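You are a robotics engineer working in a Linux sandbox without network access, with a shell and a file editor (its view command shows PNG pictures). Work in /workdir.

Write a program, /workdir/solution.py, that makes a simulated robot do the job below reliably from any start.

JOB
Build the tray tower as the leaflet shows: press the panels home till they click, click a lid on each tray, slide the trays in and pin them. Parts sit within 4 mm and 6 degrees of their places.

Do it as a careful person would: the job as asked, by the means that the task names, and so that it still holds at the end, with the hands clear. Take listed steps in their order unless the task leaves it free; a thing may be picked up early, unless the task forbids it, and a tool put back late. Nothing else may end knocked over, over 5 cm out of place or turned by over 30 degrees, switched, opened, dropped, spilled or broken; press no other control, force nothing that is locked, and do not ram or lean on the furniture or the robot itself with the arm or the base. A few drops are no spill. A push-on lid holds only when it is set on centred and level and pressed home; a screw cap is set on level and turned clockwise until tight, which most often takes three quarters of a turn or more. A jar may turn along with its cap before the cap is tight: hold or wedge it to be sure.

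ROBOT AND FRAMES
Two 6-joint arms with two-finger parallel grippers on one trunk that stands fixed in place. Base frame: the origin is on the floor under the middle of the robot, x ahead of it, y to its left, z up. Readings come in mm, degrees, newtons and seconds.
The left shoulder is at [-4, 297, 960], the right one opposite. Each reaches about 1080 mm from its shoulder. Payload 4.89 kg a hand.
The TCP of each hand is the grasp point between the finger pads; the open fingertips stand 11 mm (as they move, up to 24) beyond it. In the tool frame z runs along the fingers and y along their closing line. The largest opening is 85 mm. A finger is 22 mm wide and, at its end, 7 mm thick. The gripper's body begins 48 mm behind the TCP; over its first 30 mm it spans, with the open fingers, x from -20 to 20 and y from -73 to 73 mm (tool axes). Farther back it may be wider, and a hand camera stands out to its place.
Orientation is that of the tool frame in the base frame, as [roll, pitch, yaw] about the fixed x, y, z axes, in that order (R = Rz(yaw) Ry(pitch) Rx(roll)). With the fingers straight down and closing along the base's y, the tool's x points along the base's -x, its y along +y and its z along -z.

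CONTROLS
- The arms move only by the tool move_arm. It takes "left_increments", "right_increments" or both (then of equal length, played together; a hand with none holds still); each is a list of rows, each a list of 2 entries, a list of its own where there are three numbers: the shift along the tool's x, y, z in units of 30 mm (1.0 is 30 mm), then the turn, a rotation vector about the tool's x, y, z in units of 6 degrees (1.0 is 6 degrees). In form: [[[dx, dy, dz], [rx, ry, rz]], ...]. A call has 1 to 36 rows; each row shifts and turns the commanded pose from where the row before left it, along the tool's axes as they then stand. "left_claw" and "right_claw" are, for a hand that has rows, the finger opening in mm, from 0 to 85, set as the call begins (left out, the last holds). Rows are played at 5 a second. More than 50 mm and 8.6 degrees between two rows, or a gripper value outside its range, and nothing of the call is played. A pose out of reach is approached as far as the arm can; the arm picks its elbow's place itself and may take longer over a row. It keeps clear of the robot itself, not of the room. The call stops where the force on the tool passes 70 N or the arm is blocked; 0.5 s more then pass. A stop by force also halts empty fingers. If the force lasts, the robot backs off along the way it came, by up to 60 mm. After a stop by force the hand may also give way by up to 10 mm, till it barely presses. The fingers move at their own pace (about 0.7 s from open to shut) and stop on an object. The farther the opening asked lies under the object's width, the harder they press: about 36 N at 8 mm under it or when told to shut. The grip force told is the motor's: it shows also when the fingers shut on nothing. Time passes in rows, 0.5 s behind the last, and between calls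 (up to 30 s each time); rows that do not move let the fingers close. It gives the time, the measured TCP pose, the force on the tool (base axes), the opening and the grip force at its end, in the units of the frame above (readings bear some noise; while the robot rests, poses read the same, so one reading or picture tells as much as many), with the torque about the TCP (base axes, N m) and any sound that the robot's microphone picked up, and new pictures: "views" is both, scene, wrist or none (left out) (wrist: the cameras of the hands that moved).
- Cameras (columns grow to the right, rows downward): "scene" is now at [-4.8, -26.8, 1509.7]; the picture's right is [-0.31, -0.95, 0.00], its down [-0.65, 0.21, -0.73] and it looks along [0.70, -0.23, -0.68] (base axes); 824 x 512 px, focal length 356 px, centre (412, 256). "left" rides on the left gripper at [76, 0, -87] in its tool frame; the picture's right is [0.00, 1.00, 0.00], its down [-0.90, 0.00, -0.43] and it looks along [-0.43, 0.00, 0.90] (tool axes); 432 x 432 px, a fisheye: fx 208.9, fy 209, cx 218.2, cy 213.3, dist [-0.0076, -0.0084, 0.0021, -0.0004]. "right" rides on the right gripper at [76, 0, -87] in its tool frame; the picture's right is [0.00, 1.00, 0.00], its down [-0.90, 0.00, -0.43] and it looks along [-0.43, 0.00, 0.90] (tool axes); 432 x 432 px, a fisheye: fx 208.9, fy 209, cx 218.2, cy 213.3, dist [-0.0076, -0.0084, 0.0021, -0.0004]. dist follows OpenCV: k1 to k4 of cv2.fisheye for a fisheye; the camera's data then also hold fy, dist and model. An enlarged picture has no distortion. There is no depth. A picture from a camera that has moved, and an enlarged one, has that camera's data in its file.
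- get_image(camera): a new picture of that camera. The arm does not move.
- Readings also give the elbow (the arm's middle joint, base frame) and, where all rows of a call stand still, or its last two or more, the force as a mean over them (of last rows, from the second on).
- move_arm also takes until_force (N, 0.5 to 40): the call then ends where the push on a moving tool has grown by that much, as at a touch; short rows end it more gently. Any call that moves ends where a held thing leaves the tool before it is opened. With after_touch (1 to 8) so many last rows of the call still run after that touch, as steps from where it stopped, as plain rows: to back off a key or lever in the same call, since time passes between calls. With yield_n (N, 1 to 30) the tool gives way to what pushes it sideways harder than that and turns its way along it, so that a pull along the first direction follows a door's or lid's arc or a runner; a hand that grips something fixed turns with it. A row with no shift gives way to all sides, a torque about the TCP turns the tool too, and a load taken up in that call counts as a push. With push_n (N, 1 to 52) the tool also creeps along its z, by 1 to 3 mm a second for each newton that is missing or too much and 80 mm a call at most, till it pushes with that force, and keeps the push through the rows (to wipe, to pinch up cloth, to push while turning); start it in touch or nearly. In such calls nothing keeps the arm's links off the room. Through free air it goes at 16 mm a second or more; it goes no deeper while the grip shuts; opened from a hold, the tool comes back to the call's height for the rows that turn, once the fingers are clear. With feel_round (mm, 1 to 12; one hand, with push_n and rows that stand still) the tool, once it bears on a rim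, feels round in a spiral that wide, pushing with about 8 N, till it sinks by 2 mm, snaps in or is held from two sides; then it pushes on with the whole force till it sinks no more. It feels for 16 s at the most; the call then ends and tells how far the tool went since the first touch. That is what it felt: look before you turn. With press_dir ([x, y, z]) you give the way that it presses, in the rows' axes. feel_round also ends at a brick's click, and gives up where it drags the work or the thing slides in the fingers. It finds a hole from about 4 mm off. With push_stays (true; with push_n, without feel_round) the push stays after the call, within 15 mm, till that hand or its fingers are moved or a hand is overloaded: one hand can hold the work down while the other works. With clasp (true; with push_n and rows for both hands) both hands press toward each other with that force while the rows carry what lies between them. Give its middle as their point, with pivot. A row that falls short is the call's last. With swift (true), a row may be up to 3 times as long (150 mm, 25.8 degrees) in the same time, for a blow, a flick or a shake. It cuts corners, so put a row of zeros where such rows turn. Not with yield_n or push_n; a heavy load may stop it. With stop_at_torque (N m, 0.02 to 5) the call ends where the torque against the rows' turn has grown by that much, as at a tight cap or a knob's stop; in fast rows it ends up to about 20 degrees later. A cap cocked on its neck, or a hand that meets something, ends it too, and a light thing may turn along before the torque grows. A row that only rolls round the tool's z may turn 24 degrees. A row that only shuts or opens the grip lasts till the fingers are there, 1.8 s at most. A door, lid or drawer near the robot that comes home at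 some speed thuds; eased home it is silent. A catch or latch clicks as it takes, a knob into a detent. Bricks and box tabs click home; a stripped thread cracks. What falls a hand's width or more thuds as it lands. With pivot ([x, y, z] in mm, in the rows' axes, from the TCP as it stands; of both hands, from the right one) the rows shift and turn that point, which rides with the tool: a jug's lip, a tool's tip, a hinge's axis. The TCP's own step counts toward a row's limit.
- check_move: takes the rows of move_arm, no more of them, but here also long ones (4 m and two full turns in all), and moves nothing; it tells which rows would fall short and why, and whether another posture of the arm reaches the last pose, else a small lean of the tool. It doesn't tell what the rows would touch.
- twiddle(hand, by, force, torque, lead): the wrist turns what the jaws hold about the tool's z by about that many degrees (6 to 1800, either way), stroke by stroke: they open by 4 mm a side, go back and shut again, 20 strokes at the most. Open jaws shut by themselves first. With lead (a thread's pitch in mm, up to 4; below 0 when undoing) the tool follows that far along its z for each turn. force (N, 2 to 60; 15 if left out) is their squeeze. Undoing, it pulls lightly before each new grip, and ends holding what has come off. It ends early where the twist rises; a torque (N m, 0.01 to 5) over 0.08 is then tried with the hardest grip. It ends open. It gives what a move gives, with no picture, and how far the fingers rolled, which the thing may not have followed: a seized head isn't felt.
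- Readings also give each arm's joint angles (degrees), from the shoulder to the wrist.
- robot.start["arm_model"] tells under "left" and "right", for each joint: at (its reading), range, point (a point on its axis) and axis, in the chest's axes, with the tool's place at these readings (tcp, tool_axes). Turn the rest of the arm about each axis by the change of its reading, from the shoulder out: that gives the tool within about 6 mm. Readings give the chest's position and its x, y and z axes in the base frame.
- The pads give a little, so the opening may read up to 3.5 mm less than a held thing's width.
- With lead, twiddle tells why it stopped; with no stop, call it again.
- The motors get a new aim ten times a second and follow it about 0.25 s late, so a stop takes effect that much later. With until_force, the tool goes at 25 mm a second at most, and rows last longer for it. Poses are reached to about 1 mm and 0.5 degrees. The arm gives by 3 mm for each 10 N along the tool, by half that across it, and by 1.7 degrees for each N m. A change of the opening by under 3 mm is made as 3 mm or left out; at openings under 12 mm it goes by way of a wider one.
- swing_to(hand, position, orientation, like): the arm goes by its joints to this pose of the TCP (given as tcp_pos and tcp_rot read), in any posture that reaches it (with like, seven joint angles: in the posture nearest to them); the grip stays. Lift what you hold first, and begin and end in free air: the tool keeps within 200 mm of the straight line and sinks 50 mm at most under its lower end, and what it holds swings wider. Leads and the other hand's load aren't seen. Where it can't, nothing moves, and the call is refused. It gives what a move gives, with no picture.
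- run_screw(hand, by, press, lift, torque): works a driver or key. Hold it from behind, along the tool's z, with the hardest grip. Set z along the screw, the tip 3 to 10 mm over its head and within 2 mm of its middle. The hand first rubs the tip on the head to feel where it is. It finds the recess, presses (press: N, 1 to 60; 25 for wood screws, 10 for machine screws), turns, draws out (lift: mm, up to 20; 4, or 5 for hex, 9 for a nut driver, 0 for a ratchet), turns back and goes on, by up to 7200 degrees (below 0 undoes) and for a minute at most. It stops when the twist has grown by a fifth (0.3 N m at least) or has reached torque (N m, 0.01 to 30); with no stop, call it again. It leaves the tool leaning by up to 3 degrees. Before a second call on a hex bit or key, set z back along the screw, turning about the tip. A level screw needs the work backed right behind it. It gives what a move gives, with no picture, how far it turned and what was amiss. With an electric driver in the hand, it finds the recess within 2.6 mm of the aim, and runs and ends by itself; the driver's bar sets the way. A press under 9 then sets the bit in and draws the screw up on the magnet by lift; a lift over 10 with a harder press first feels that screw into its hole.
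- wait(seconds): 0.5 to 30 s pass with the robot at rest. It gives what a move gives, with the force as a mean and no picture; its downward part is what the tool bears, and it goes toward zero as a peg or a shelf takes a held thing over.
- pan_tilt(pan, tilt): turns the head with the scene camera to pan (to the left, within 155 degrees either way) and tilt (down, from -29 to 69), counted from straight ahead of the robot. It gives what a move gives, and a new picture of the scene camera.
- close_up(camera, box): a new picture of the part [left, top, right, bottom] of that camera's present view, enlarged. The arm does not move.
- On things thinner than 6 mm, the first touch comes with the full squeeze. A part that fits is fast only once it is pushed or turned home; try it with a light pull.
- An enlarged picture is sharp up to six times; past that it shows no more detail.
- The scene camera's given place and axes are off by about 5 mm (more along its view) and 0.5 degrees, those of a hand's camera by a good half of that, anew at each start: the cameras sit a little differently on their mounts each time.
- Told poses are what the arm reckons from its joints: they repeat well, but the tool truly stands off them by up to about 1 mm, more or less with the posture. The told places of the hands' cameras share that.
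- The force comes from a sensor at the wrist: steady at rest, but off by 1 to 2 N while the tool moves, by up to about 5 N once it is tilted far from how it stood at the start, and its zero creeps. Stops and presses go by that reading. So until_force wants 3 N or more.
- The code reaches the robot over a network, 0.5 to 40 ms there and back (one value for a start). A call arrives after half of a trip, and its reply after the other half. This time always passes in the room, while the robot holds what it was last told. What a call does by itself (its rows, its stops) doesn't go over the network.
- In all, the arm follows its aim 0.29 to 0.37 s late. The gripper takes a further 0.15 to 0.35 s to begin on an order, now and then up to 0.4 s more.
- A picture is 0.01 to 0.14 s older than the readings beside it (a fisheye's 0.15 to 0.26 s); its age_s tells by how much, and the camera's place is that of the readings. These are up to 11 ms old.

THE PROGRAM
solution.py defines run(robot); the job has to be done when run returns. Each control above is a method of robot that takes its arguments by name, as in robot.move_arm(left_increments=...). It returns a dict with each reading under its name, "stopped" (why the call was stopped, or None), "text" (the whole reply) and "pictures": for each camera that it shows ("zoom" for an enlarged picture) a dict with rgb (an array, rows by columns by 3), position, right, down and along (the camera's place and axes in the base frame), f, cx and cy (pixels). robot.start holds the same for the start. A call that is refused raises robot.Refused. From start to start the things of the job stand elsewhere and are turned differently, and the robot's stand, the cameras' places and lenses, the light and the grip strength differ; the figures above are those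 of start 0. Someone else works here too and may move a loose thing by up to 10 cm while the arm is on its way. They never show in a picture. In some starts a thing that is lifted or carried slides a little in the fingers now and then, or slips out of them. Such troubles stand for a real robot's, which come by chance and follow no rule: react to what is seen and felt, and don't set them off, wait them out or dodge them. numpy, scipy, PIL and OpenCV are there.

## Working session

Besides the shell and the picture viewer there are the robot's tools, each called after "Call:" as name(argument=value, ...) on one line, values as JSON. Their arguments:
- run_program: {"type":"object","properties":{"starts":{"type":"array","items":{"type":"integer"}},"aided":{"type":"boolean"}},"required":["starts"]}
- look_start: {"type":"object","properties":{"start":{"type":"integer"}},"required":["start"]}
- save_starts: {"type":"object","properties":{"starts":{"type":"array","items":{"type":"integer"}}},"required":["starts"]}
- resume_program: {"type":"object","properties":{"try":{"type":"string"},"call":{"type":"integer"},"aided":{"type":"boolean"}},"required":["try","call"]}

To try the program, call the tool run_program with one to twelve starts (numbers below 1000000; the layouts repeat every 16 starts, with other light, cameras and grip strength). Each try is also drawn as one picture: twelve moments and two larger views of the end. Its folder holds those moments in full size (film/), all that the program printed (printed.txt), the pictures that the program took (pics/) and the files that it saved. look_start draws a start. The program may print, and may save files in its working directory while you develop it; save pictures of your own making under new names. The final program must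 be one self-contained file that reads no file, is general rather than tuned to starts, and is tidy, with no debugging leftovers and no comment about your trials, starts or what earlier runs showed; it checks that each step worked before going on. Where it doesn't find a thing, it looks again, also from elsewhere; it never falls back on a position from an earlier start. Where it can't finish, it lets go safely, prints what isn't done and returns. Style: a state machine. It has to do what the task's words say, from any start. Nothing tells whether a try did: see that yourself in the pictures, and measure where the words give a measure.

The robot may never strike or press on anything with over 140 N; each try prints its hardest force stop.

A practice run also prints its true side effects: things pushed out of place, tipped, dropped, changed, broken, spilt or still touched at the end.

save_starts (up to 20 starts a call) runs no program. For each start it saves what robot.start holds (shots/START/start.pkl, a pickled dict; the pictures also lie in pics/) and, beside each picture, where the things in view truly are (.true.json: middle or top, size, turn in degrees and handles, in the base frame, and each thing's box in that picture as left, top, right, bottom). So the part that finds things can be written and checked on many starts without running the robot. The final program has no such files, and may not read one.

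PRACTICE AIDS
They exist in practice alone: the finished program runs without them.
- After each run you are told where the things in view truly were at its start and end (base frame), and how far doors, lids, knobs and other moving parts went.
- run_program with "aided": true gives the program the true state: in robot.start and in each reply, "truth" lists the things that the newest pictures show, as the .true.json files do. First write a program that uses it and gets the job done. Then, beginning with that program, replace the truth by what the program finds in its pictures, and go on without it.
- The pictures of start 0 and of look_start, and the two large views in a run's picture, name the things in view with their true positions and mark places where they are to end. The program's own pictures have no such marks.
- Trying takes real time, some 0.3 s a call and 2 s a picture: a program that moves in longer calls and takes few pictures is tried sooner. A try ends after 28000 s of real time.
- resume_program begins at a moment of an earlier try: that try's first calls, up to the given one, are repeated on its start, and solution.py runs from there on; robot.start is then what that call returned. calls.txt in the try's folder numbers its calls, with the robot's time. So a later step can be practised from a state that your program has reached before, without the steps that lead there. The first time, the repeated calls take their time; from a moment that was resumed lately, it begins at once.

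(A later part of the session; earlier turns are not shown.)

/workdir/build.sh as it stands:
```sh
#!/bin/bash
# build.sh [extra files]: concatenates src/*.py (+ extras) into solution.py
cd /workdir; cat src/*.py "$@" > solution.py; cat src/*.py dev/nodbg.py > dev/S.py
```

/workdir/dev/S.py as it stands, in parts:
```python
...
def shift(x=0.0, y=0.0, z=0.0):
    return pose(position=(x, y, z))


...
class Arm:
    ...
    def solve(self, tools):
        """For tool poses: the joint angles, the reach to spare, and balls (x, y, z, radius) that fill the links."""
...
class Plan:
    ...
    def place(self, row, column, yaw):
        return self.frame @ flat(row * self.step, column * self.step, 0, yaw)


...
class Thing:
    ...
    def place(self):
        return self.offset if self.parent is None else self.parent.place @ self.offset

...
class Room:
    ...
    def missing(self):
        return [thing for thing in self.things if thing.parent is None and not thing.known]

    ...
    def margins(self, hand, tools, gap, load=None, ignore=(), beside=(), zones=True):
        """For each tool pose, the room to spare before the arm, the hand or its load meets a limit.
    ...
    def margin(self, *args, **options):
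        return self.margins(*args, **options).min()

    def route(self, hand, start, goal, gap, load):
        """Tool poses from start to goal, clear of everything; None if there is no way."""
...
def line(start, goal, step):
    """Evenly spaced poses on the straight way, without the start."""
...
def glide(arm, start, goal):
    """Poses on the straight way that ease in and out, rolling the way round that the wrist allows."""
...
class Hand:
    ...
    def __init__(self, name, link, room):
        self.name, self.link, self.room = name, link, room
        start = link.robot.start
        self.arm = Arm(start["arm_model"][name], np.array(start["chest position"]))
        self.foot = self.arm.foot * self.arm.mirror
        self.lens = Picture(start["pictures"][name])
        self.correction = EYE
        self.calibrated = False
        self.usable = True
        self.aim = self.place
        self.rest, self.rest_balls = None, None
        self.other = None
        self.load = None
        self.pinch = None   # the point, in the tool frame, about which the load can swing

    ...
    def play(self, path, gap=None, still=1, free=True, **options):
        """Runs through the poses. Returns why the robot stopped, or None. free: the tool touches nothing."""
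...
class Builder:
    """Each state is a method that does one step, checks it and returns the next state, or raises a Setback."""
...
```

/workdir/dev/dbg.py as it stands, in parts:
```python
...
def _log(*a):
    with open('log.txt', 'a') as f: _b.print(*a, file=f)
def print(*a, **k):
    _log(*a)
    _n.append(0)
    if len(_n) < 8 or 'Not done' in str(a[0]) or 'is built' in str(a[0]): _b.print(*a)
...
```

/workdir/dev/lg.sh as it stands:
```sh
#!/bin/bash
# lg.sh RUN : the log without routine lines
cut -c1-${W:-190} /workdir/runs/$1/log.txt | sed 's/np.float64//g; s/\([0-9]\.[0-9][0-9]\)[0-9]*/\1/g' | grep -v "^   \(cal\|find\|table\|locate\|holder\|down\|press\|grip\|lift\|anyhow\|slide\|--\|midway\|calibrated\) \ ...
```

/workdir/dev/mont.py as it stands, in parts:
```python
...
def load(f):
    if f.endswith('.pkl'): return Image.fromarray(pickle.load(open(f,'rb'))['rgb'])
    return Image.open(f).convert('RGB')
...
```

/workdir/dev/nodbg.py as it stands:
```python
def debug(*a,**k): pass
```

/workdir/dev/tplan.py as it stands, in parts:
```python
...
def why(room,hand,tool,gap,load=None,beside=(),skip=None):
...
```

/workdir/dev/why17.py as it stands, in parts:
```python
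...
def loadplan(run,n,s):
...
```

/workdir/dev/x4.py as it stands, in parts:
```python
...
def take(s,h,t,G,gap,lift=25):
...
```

View /workdir/m0.png

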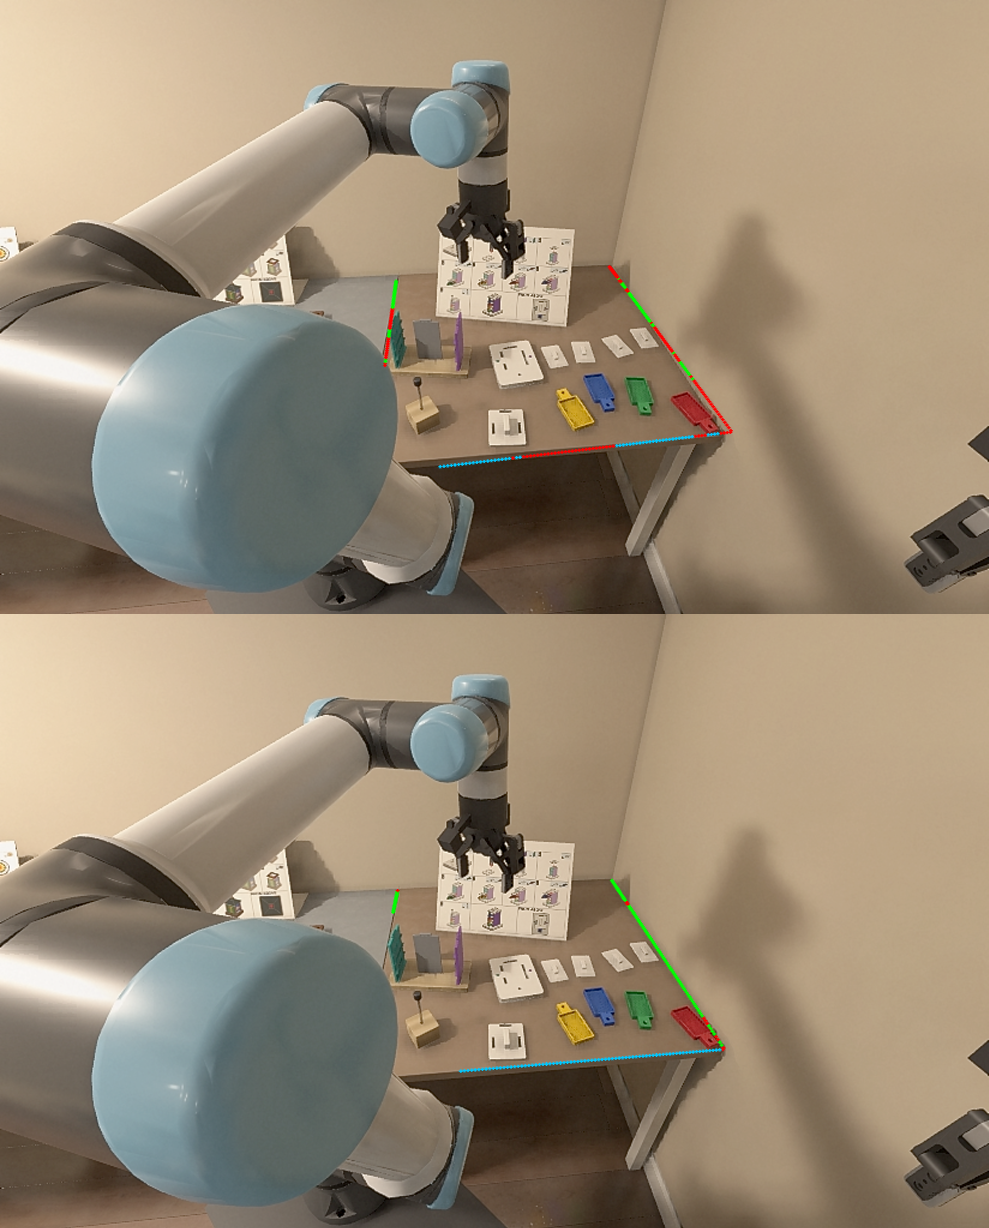

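Call:
resume_program(try="035_start81", call=37)

```text
start 81: the program crashed; ended at 94 s after 0 calls; force stops 0; side effects: none; picture: runs/041_start81/film.png
truly, at the start (base frame, mm): tower base middle [639.0, 518.0, 749.0], turned -39.0 degrees; green drill tray middle [752.0, 204.0, 747.0], turned -53.0 degrees; yellow drill tray middle [606.0, 316.0, 747.0], turned 149.0 degrees; red drill tray middle [786.0, 77.0, 747.0], turned -31.0 degrees; blue drill tray middle [698.0, 286.0, 747.0], turned -41.0 degrees; locking pin middle [349.0, 574.0, 815.0], turned -17.0 degrees; teal tower side middle [447.0, 773.0, 822.0], turned -53.0 degrees; tower back middle [496.0, 707.0, 822.0], turned -53.0 degrees; purple tower side middle [546.0, 641.0, 822.0], turned -53.0 degrees; tower top middle [459.0, 407.0, 754.0], turned -49.0 degrees; tray lid middle [894.0, 333.0, 747.0], turned -29.0 degrees; tray lid middle [738.0, 452.0, 747.0], turned -38.0 degrees; tray lid middle [980.0, 287.0, 747.0], turned 138.0 degrees; tray lid middle [807.0, 398.0, 747.0], turned -49.0 degrees; pin block middle [349.0, 574.0, 762.0], turned -17.0 degrees; panel rack middle [496.0, 707.0, 749.0], turned -53.0 degrees
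truly, at the end (base frame, mm): tower base middle [639.0, 519.0, 749.0], turned -39.0 degrees; green drill tray middle [752.0, 204.0, 747.0], turned -53.0 degrees; yellow drill tray middle [606.0, 316.0, 747.0], turned 149.0 degrees; red drill tray middle [786.0, 77.0, 747.0], turned -31.0 degrees; blue drill tray middle [698.0, 286.0, 747.0], turned -41.0 degrees; locking pin middle [349.0, 574.0, 815.0], turned -17.0 degrees; teal tower side middle [447.0, 773.0, 822.0], turned -53.0 degrees; tower back middle [801.0, 470.0, 774.0], turned -37.0 degrees; purple tower side middle [546.0, 641.0, 822.0], turned -53.0 degrees; tower top middle [459.0, 407.0, 754.0], turned -49.0 degrees; tray lid middle [894.0, 333.0, 747.0], turned -29.0 degrees; tray lid middle [738.0, 452.0, 747.0], turned -38.0 degrees; tray lid middle [980.0, 287.0, 747.0], turned 138.0 degrees; tray lid middle [819.0, 382.0, 747.0], turned -80.0 degrees; leaflet middle [847.0, 727.0, 873.0], turned -58.0 degrees; panel rack middle [496.0, 707.0, 749.0], turned -53.0 degrees
Traceback (most recent call last):
  File "solution.py", line 2648, in run
    Builder(robot).run()
    ~~~~~~~^^^^^^^
  File "solution.py", line 2211, in __init__
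    self.hands = [Hand(name, self.link, self.room) for name in HANDS]
                  ~~~~^^^^^^^^^^^^^^^^^^^^^^^^^^^^
  File "solution.py", line 1244, in __init__
    self.lens = Picture(start["pictures"][name])
                        ~~~~~~~~~~~~~~~~~^^^^^^
KeyError: 'left'
```

```bash
cd /workdir && r=$(ls runs | tail -1); echo $r; W=170 dev/lg.sh $r | grep -v "   lag\|^  *\[" | head -50
```

```text
041_start81cut: /workdir/runs/041_start81/log.txt: No such file or directory
```

```bash
cd /workdir && cat > dev/res.py <<'E'


# dev: begin from a resumed moment
STEPS = ("back",)
def run(robot):
    start = robot.start
    first = pickle.load(open('/workdir/shots/81/start.pkl', 'rb')) if 'arm_model' not in start else start
    start['arm_model'] = first['arm_model']
    start['pictures'] = {c: robot.get_image(camera=c)['pictures'][c] for c in ('scene', 'left', 'right')}
    Builder(robot).run()
E
python3 - <<'E'
import pickle,json,numpy as np
st=pickle.load(open('/workdir/shots/81/start.pkl','rb'))
m=json.dumps(st['arm_model'],default=lambda a:np.asarray(a).tolist())
s=open('/workdir/dev/res.py').read().replace("    first = pickle.load(open('/workdir/shots/81/start.pkl', 'rb')) if 'arm_model' not in start else start\n    start['arm_model'] = first['arm_model']\n",f"    start.setdefault('arm_model', {m})\n")
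open('/workdir/dev/res.py','w').write(s)
E
./build.sh dev/dbg.py dev/res.py && python3 -c "import solution"
```

```text
(no output)
```

Call:
resume_program(try="035_start81", call=37)

```text
start 81: the program crashed; ended at 94 s after 0 calls; force stops 0; side effects: none; picture: runs/042_start81/film.png
truly, at the start (base frame, mm): tower base middle [639.0, 518.0, 749.0], turned -39.0 degrees; green drill tray middle [752.0, 204.0, 747.0], turned -53.0 degrees; yellow drill tray middle [606.0, 316.0, 747.0], turned 149.0 degrees; red drill tray middle [786.0, 77.0, 747.0], turned -31.0 degrees; blue drill tray middle [698.0, 286.0, 747.0], turned -41.0 degrees; locking pin middle [349.0, 574.0, 815.0], turned -17.0 degrees; teal tower side middle [447.0, 773.0, 822.0], turned -53.0 degrees; tower back middle [496.0, 707.0, 822.0], turned -53.0 degrees; purple tower side middle [546.0, 641.0, 822.0], turned -53.0 degrees; tower top middle [459.0, 407.0, 754.0], turned -49.0 degrees; tray lid middle [894.0, 333.0, 747.0], turned -29.0 degrees; tray lid middle [738.0, 452.0, 747.0], turned -38.0 degrees; tray lid middle [980.0, 287.0, 747.0], turned 138.0 degrees; tray lid middle [807.0, 398.0, 747.0], turned -49.0 degrees; pin block middle [349.0, 574.0, 762.0], turned -17.0 degrees; panel rack middle [496.0, 707.0, 749.0], turned -53.0 degrees
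truly, at the end (base frame, mm): tower base middle [639.0, 519.0, 749.0], turned -39.0 degrees; green drill tray middle [752.0, 204.0, 747.0], turned -53.0 degrees; yellow drill tray middle [606.0, 316.0, 747.0], turned 149.0 degrees; red drill tray middle [786.0, 77.0, 747.0], turned -31.0 degrees; blue drill tray middle [698.0, 286.0, 747.0], turned -41.0 degrees; locking pin middle [349.0, 574.0, 815.0], turned -17.0 degrees; teal tower side middle [447.0, 773.0, 822.0], turned -53.0 degrees; tower back middle [801.0, 470.0, 774.0], turned -37.0 degrees; purple tower side middle [546.0, 641.0, 822.0], turned -53.0 degrees; tower top middle [459.0, 407.0, 754.0], turned -49.0 degrees; tray lid middle [894.0, 333.0, 747.0], turned -29.0 degrees; tray lid middle [738.0, 452.0, 747.0], turned -38.0 degrees; tray lid middle [980.0, 287.0, 747.0], turned 138.0 degrees; tray lid middle [819.0, 382.0, 747.0], turned -80.0 degrees; leaflet middle [847.0, 727.0, 873.0], turned -58.0 degrees; panel rack middle [496.0, 707.0, 749.0], turned -53.0 degrees
Traceback (most recent call last):
  File "solution.py", line 2711, in run
    start.setdefault('arm_model', {"left": {"at": [-26.92, -19.56, 0.0, 114.77, 95.26, 89.99, -27.03], "range": [[-170.0, 170.0], [-95.0, 112.0], [0.0, 0.0], [2.0, 164.0], [-66.0, 273.0], [-170.0, 170.0], [-175.0, 175.0]], "point": [[60.0, 420.0, 0.0], [122.5, 296.9, 0.0], [122.5, 296.9, 0.0], [-63.7, 349.3, 400.5], [284.4, 526.1, 364.9], [341.9, 412.8, 364.9], [431.1, 458.1, 264.9]], "axis": [[0.0, 0.0, -1.0], [-0.4527, 0.8917, 0.0], [0.0, 0.0, 0.0], [-0.4527, 0.8917, 0.0], [0.4527, -0.8917, 0.0], [0.8917, 0.4527, 0.0008], [-0.0007, -0.0002, 1.0]], "slides": [false, false, false, false, false, false, false], "tcp": [431.2, 458.2, 122.9], "tool_axes": [[-1.0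, 0.002, -0.0007], [0.002, 1.0, 0.0002], [0.0007, 0.0002, -1.0]]}, "right": {"at": [38.48, 18.97, 0.0, 77.09, 96.1, 90.01, 38.45], "range": [[-170.0, 170.0], [-95.0, 112.0], [0.0, 0.0], [2.0, 164.0], [-66.0, 273.0], [-170.0, 170.0], [-175.0, 175.0]], "point": [[60.0, -420.0, 0.0], [-25.9, -312.0, 0.0], [-25.9, -312.0, 0.0], [163.8, -328.6, 401.9], [469.0, -86.0, 360.6], [390.0, 13.4, 360.6], [468.3, 75.7, 260.6]], "axis": [[0.0, 0.0, 1.0], [-0.6222, 0.7829, 0.0], [0.0, 0.0, 0.0], [-0.6222, 0.7829, 0.0], [0.6222, -0.7829, 0.0], [-0.7829, -0.6222, -0.0008], [0.0007, 0.0004, -1.0]], "slides": [false, false, false, false, false, false, false], "tcp": [468.4, 75.7, 118.6], "tool_axes": [[-1.0, -0.0006, -0.0007], [-0.0005, 1.0, 0.0004], [0.0007, 0.0004, -1.0]]}})
                                                                                                                                                                                                                                                                                                                                                                                                                                                                                                                                                                                       ^^^^^
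NameError: name 'false' is not defined. Did you mean: 'False'?
```

```bash
cd /workdir && r=$(ls runs | tail -1); echo $r; W=170 dev/lg.sh $r | grep -v "   lag\|^  *\[" | head -50
```

```text
042_start81cut: /workdir/runs/042_start81/log.txt: No such file or directory
```

```bash
cd /workdir && sed -i 's/false/False/g' dev/res.py && ./build.sh dev/dbg.py dev/res.py && python3 -c "import solution"
```

```text
(no output)
```

Call:
resume_program(try="035_start81", call=37)

```text
start 81: the program ran to its end; ended at 148 s after 24 calls; force stops 0; side effects: none; picture: runs/043_start81/film.png
truly, at the start (base frame, mm): tower base middle [639.0, 518.0, 749.0], turned -39.0 degrees; green drill tray middle [752.0, 204.0, 747.0], turned -53.0 degrees; yellow drill tray middle [606.0, 316.0, 747.0], turned 149.0 degrees; red drill tray middle [786.0, 77.0, 747.0], turned -31.0 degrees; blue drill tray middle [698.0, 286.0, 747.0], turned -41.0 degrees; locking pin middle [349.0, 574.0, 815.0], turned -17.0 degrees; teal tower side middle [447.0, 773.0, 822.0], turned -53.0 degrees; tower back middle [496.0, 707.0, 822.0], turned -53.0 degrees; purple tower side middle [546.0, 641.0, 822.0], turned -53.0 degrees; tower top middle [459.0, 407.0, 754.0], turned -49.0 degrees; tray lid middle [894.0, 333.0, 747.0], turned -29.0 degrees; tray lid middle [738.0, 452.0, 747.0], turned -38.0 degrees; tray lid middle [980.0, 287.0, 747.0], turned 138.0 degrees; tray lid middle [807.0, 398.0, 747.0], turned -49.0 degrees; pin block middle [349.0, 574.0, 762.0], turned -17.0 degrees; panel rack middle [496.0, 707.0, 749.0], turned -53.0 degrees
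truly, at the end (base frame, mm): tower base middle [639.0, 519.0, 749.0], turned -39.0 degrees; green drill tray middle [752.0, 204.0, 747.0], turned -53.0 degrees; yellow drill tray middle [606.0, 316.0, 747.0], turned 149.0 degrees; red drill tray middle [786.0, 77.0, 747.0], turned -31.0 degrees; blue drill tray middle [698.0, 286.0, 747.0], turned -41.0 degrees; locking pin middle [349.0, 574.0, 815.0], turned -17.0 degrees; teal tower side middle [447.0, 773.0, 822.0], turned -53.0 degrees; tower back middle [801.0, 470.0, 774.0], turned -37.0 degrees; purple tower side middle [546.0, 641.0, 822.0], turned -53.0 degrees; tower top middle [459.0, 407.0, 754.0], turned -49.0 degrees; tray lid middle [894.0, 333.0, 747.0], turned -29.0 degrees; tray lid middle [738.0, 452.0, 747.0], turned -38.0 degrees; tray lid middle [980.0, 287.0, 747.0], turned 138.0 degrees; tray lid middle [819.0, 382.0, 747.0], turned -80.0 degrees
search: cannot find: back
search: the left hand finds no clear way
search: the left hand finds no clear way
search: the left hand finds no clear way
search: the left hand finds no clear way
search: the left hand finds no clear way
Not done: back
```

```bash
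cd /workdir && r=$(ls runs | tail -1); echo $r; W=170 dev/lg.sh $r | grep -v "   lag\|^  *\[" | head -50
```

```text
043_start81
search: cannot find: back
search: the left hand finds no clear way
search: the left hand finds no clear way
search: the left hand finds no clear way
search: the left hand finds no clear way
search: the left hand finds no clear way
search: the left hand finds no clear way
search: the left hand finds no clear way
search: the left hand finds no clear way
search: the left hand finds no clear way
search: the left hand finds no clear way
search: the left hand finds no clear way
search: the left hand finds no clear way
search: the left hand finds no clear way
search: the left hand finds no clear way
search: the left hand finds no clear way
search: the left hand finds no clear way
search: the left hand finds no clear way
search: the left hand finds no clear way
search: the left hand finds no clear way
search: the left hand finds no clear way
search: the left hand finds no clear way
search: the left hand finds no clear way
search: the left hand finds no clear way
finish: the left hand finds no clear way
finish: the left hand finds no clear way
finish: the left hand finds no clear way
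Not done: back
```

```bash
cd /workdir && grep -v "   find\|   locate" runs/043_start81/log.txt | sed 's/np.float64//g' | cut -c1-150 | head -30; python3 - <<'E'
s=open('/workdir/dev/res.py').read()
s=s.replace("    Builder(robot).run()\n","""    b = Builder(robot); h = b.hands[0]; where = h.place[:3, 3]; _log('at', where)
    h.play(line(h.aim, shift(z=1150 - where[2]) @ h.aim, 20))
    start.update(b.link.reading); start['pictures'] = {c: robot.get_image(camera=c)['pictures'][c] for c in ('scene', 'left', 'right')}
    b = Builder(robot); take = b.take_up
    def take_up(hand):
        first = not hand.calibrated; take(hand); back = b.parts['back']
        if first and not back.known: back.last = shift(740, 500, 800); back.losses = 1; b.focus = back.last[:3, 3]
    b.take_up = take_up
    b.run()
""")
open('/workdir/dev/res.py','w').write(s)
E
./build.sh dev/dbg.py dev/res.py
```

```text
   -- SURVEY 93.70 
   table 0.90 0.94 
   table 1.00 0.97 
   table 0.99 0.96 
   -- SEARCH 104.60 
   cal 1.00 0.99 348 #1.0
   cal 0.90 0.96 442 #2.0
   cal 1.00 1.00 403 #3.0
   cal 0.99 1.00 442 #4.0
   cal 1.00 0.98 387 #5.0
   calibrated left [-0.12  0.69 -4.84  0.24  0.07  0.12 -0.4  -3.18  0.28 -0.07] 2.34 
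   holder back 0.00 0.12 138 [ 0.   -0.34  0.04  0.03  0.    0.  ] #6.0
   holder purple 0.42 0.78 142 [-0.96  1.11 -0.27  0.21 -3.76  0.3 ] #6.1
   holder teal 0.46 0.59 145 [ 1.85 -0.16 -0.75 -0.    0.18 -0.07] #6.2
   holder pin 1.00 1.00 32 [-0.34 -0.04  0.15 -0.01 -0.02  0.  ] #6.3
search: cannot find: back
   
   -- RECOVER 147.50 
   -- SEARCH 147.50 
search: the left hand finds no clear way
   
   -- RECOVER 147.50 
   -- SEARCH 147.50 
search: the left hand finds no clear way
   
   -- RECOVER 147.50 
   -- SEARCH 147.50 
search: the left hand finds no clear way
   
   -- RECOVER 147.50 
```

Call:
resume_program(try="035_start81", call=37)

```text
start 81: the program ran to its end; ended at 149 s after 27 calls; force stops 0; side effects: none; picture: runs/044_start81/film.png
truly, at the start (base frame, mm): tower base middle [639.0, 518.0, 749.0], turned -39.0 degrees; green drill tray middle [752.0, 204.0, 747.0], turned -53.0 degrees; yellow drill tray middle [606.0, 316.0, 747.0], turned 149.0 degrees; red drill tray middle [786.0, 77.0, 747.0], turned -31.0 degrees; blue drill tray middle [698.0, 286.0, 747.0], turned -41.0 degrees; locking pin middle [349.0, 574.0, 815.0], turned -17.0 degrees; teal tower side middle [447.0, 773.0, 822.0], turned -53.0 degrees; tower back middle [496.0, 707.0, 822.0], turned -53.0 degrees; purple tower side middle [546.0, 641.0, 822.0], turned -53.0 degrees; tower top middle [459.0, 407.0, 754.0], turned -49.0 degrees; tray lid middle [894.0, 333.0, 747.0], turned -29.0 degrees; tray lid middle [738.0, 452.0, 747.0], turned -38.0 degrees; tray lid middle [980.0, 287.0, 747.0], turned 138.0 degrees; tray lid middle [807.0, 398.0, 747.0], turned -49.0 degrees; pin block middle [349.0, 574.0, 762.0], turned -17.0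 degrees; panel rack middle [496.0, 707.0, 749.0], turned -53.0 degrees
truly, at the end (base frame, mm): tower base middle [639.0, 519.0, 749.0], turned -39.0 degrees; green drill tray middle [752.0, 204.0, 747.0], turned -53.0 degrees; yellow drill tray middle [606.0, 316.0, 747.0], turned 149.0 degrees; red drill tray middle [786.0, 77.0, 747.0], turned -31.0 degrees; blue drill tray middle [698.0, 286.0, 747.0], turned -41.0 degrees; locking pin middle [349.0, 574.0, 815.0], turned -17.0 degrees; teal tower side middle [447.0, 773.0, 822.0], turned -53.0 degrees; tower back middle [801.0, 470.0, 774.0], turned -37.0 degrees; purple tower side middle [546.0, 641.0, 822.0], turned -53.0 degrees; tower top middle [459.0, 407.0, 754.0], turned -49.0 degrees; tray lid middle [894.0, 333.0, 747.0], turned -29.0 degrees; tray lid middle [738.0, 452.0, 747.0], turned -38.0 degrees; tray lid middle [980.0, 287.0, 747.0], turned 138.0 degrees; tray lid middle [819.0, 382.0, 747.0], turned -80.0 degrees
search: cannot find: back
search: the left hand finds no clear way
search: the left hand finds no clear way
search: the left hand finds no clear way
search: the left hand finds no clear way
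search: the left hand finds no clear way
Not done: back
```

```bash
cd /workdir && r=$(ls runs | tail -1); echo $r; W=170 dev/lg.sh $r | grep -v "   lag\|^  *\[" | uniq | head -40
```

```text
044_start81
at [691.1 568.5 988.5]
search: cannot find: back
search: the left hand finds no clear way
finish: the left hand finds no clear way
Not done: back
```

```bash
cd /workdir && cat >> dev/res.py <<'E'
_park = Builder.park
def park(self, hand):
    try: _park(self, hand)
    except NoWay:
        st = {t.name: dict(offset=t.offset, parent=t.parent and t.parent.name, doubt=t.doubt, fallen=t.fallen, fitted=t.fitted, last=t.last) for t in self.room.things + [self.room.table]}
        pickle.dump(('back', st, [(h.rest, h.aim, h.calibrated, h.usable) for h in self.hands], 'left'), open('p900.pkl', 'wb'))
        _log('rest', hand.rest[:3, 3], 'aim', hand.aim[:3, 3], [self.room.margin(hand, [t], hand.gap, zones=z) for t in (hand.rest, hand.aim) for z in (True, False)], [t.name for t in self.room.missing()])
        raise SystemExit
Builder.park = park
E
./build.sh dev/dbg.py dev/res.py
```

```text
(no output)
```

Call:
resume_program(try="035_start81", call=37)

```text
start 81: the program ran to its end; ended at 149 s after 27 calls; force stops 0; side effects: none; picture: runs/045_start81/film.png
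truly, at the start (base frame, mm): tower base middle [639.0, 518.0, 749.0], turned -39.0 degrees; green drill tray middle [752.0, 204.0, 747.0], turned -53.0 degrees; yellow drill tray middle [606.0, 316.0, 747.0], turned 149.0 degrees; red drill tray middle [786.0, 77.0, 747.0], turned -31.0 degrees; blue drill tray middle [698.0, 286.0, 747.0], turned -41.0 degrees; locking pin middle [349.0, 574.0, 815.0], turned -17.0 degrees; teal tower side middle [447.0, 773.0, 822.0], turned -53.0 degrees; tower back middle [496.0, 707.0, 822.0], turned -53.0 degrees; purple tower side middle [546.0, 641.0, 822.0], turned -53.0 degrees; tower top middle [459.0, 407.0, 754.0], turned -49.0 degrees; tray lid middle [894.0, 333.0, 747.0], turned -29.0 degrees; tray lid middle [738.0, 452.0, 747.0], turned -38.0 degrees; tray lid middle [980.0, 287.0, 747.0], turned 138.0 degrees; tray lid middle [807.0, 398.0, 747.0], turned -49.0 degrees; pin block middle [349.0, 574.0, 762.0], turned -17.0 degrees; panel rack middle [496.0, 707.0, 749.0], turned -53.0 degrees
truly, at the end (base frame, mm): tower base middle [639.0, 519.0, 749.0], turned -39.0 degrees; green drill tray middle [752.0, 204.0, 747.0], turned -53.0 degrees; yellow drill tray middle [606.0, 316.0, 747.0], turned 149.0 degrees; red drill tray middle [786.0, 77.0, 747.0], turned -31.0 degrees; blue drill tray middle [698.0, 286.0, 747.0], turned -41.0 degrees; locking pin middle [349.0, 574.0, 815.0], turned -17.0 degrees; teal tower side middle [447.0, 773.0, 822.0], turned -53.0 degrees; tower back middle [801.0, 470.0, 774.0], turned -37.0 degrees; purple tower side middle [546.0, 641.0, 822.0], turned -53.0 degrees; tower top middle [459.0, 407.0, 754.0], turned -49.0 degrees; tray lid middle [894.0, 333.0, 747.0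], turned -29.0 degrees; tray lid middle [738.0, 452.0, 747.0], turned -38.0 degrees; tray lid middle [980.0, 287.0, 747.0], turned 138.0 degrees; tray lid middle [819.0, 382.0, 747.0], turned -80.0 degrees
search: cannot find: back
```

```bash
cd /workdir && r=$(ls runs | tail -1); echo $r; tail -5 runs/$r/log.txt | sed 's/np.float64//g'; cat > dev/x9.py <<E
exec(open('why17.py').read().split("\nif __name__")[0])
name,pl=loadplan('$r',900,81); room=pl.room; h=pl.hands[0]
print(h.rest.round(1),h.aim.round(1),pl.hands[1].rest[:3,3],sep='\n')
for t in (h.rest,h.aim): print(why(room,h,t,24),h.arm.solve(t[None])[0])
print(room.route(h,h.aim,h.rest,24,None) is not None)
path=glide(h.arm,h.aim,h.rest); print(None if path is None else room.margins(h,path,24).round(0))
E
cd dev; python3 x9.py
```

```text
045_start81
search: cannot find: back
   
   -- RECOVER 148.80 
   -- SEARCH 148.80 
rest [ -63.44  779.36 1180.  ] aim [796.93 202.82 987.75] [(8.220188273419112), (30.0), (30.0), (30.0)] ['back']
[[   0.3   -0.9   -0.   -63.4]
 [  -0.9   -0.3    0.   779.4]
 [  -0.     0.    -1.  1180. ]
 [   0.     0.     0.     1. ]]
[[ -1.    0.3  -0.  796.9]
 [  0.3   1.    0.  202.8]
 [  0.   -0.   -1.  987.8]
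 [  0.    0.    0.    1. ]]
[ 363.28 -191.41 1180.  ]
bare8 [[-129.6   -18.13   99.63   81.5    90.    -20.68]]
bare30 [[ 6.4  39.58 58.78 97.84 90.07 -9.98]]
False
[ 86.  99.  99.  99.  99.  99. 100. 101. 102. 103. 105.  97.  84.  69.  51.  29.   3. -28. -56. -63. -55. -53. -25.  12.  46.  74.  95. 113. 127. 125. 121. 117. 114.
 112. 109.]
```

```bash
cd /workdir && ls && ls dev && cat dev/res.py && wc -l src/*.py && cat build.sh
```

```text
build.sh
dev
m0.png
m1.png
pics
runs
shots
solution.py
src
src_ctx10
src_ctx12
src_ctx7
src_ctx9
start0
t.py
tab.py
S.py
b2.pkl
b2.py
b3.py
b4.py
bench.py
c1.py
d1.py
d2.py
dbg.py
drop.py
drop1.py
drop2.py
drop3.py
drop4.py
e1.py
e2.py
e3.py
e4.py
e5.py
e6.py
e7.py
e8.py
fall.py
final.py
flip.py
hold.py
lg.sh
meas.py
mid.py
mont.py
nodbg.py
rect.py
res.py
show.py
sol_015.py
sol_016.py
sol_017.py
sol_024.py
sol_034.py
stat0.pkl
stat1.pkl
stat10.pkl
stat11.pkl
stat12.pkl
stat13.pkl
stat14.pkl
stat15.pkl
stat2.pkl
stat3.pkl
stat4.pkl
stat5.pkl
stat6.pkl
stat7.pkl
stat8.pkl
stat9.pkl
sub.py
sw.pkl
sw.py
sw2.py
t1.py
t2.py
t3.py
t47.py
t5.py
tables.pkl
tfall.py
tfind.py
tload.py
topv.py
toss.py
tplan.py
ttab.py
ttip.py
ttip2.py
util.py
v.py
why17.py
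world.py
x2.py
x3.py
x4.py
x5.py
x6.py
x7.py
x8.py
x9.py
xlib.py
z.py


# dev: begin from a resumed moment
STEPS = ("back",)
def run(robot):
    start = robot.start
    start.setdefault('arm_model', {"left": {"at": [-26.92, -19.56, 0.0, 114.77, 95.26, 89.99, -27.03], "range": [[-170.0, 170.0], [-95.0, 112.0], [0.0, 0.0], [2.0, 164.0], [-66.0, 273.0], [-170.0, 170.0], [-175.0, 175.0]], "point": [[60.0, 420.0, 0.0], [122.5, 296.9, 0.0], [122.5, 296.9, 0.0], [-63.7, 349.3, 400.5], [284.4, 526.1, 364.9], [341.9, 412.8, 364.9], [431.1, 458.1, 264.9]], "axis": [[0.0, 0.0, -1.0], [-0.4527, 0.8917, 0.0], [0.0, 0.0, 0.0], [-0.4527, 0.8917, 0.0], [0.4527, -0.8917, 0.0], [0.8917, 0.4527, 0.0008], [-0.0007, -0.0002, 1.0]], "slides": [False, False, False, False, False, False, False], "tcp": [431.2, 458.2, 122.9], "tool_axes": [[-1.0, 0.002, -0.0007], [0.002, 1.0, 0.0002], [0.0007, 0.0002, -1.0]]}, "right": {"at": [38.48, 18.97, 0.0, 77.09, 96.1, 90.01, 38.45], "range": [[-170.0, 170.0], [-95.0, 112.0], [0.0, 0.0], [2.0, 164.0], [-66.0, 273.0], [-170.0, 170.0], [-175.0, 175.0]], "point": [[60.0, -420.0, 0.0], [-25.9, -312.0, 0.0], [-25.9, -312.0, 0.0], [163.8, -328.6, 401.9], [469.0, -86.0, 360.6], [390.0, 13.4, 360.6], [468.3, 75.7, 260.6]], "axis": [[0.0, 0.0, 1.0], [-0.6222, 0.7829, 0.0], [0.0, 0.0, 0.0], [-0.6222, 0.7829, 0.0], [0.6222, -0.7829, 0.0], [-0.7829, -0.6222, -0.0008], [0.0007, 0.0004, -1.0]], "slides": [False, False, False, False, False, False, False], "tcp": [468.4, 75.7, 118.6], "tool_axes": [[-1.0, -0.0006, -0.0007], [-0.0005, 1.0, 0.0004], [0.0007, 0.0004, -1.0]]}})
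    start['pictures'] = {c: robot.get_image(camera=c)['pictures'][c] for c in ('scene', 'left', 'right')}
    b = Builder(robot); h = b.hands[0]; where = h.place[:3, 3]; _log('at', where)
    h.play(line(h.aim, shift(z=1150 - where[2]) @ h.aim, 20))
    start.update(b.link.reading); start['pictures'] = {c: robot.get_image(camera=c)['pictures'][c] for c in ('scene', 'left', 'right')}
    b = Builder(robot); take = b.take_up
    def take_up(hand):
        first = not hand.calibrated; take(hand); back = b.parts['back']
        if first and not back.known: back.last = shift(740, 500, 800); back.losses = 1; b.focus = back.last[:3, 3]
    b.take_up = take_up
    b.run()
_park = Builder.park
def park(self, hand):
    try: _park(self, hand)
    except NoWay:
        st = {t.name: dict(offset=t.offset, parent=t.parent and t.parent.name, doubt=t.doubt, fallen=t.fallen, fitted=t.fitted, last=t.last) for t in self.room.things + [self.room.table]}
        pickle.dump(('back', st, [(h.rest, h.aim, h.calibrated, h.usable) for h in self.hands], 'left'), open('p900.pkl', 'wb'))
        _log('rest', hand.rest[:3, 3], 'aim', hand.aim[:3, 3], [self.room.margin(hand, [t], hand.gap, zones=z) for t in (hand.rest, hand.aim) for z in (True, False)], [t.name for t in self.room.missing()])
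        raise SystemExit
Builder.park = park
   156 src/a_geometry.py
   246 src/b_parts.py
   202 src/c_vision.py
    88 src/d_arm.py
   290 src/e_survey.py
   419 src/f_motion.py
   427 src/g_plan.py
   354 src/h_eyes.py
   466 src/i_builder.py
  2648 total
#!/bin/bash
# build.sh [extra files]: concatenates src/*.py (+ extras) into solution.py
cd /workdir; cat src/*.py "$@" > solution.py; cat src/*.py dev/nodbg.py > dev/S.py
```

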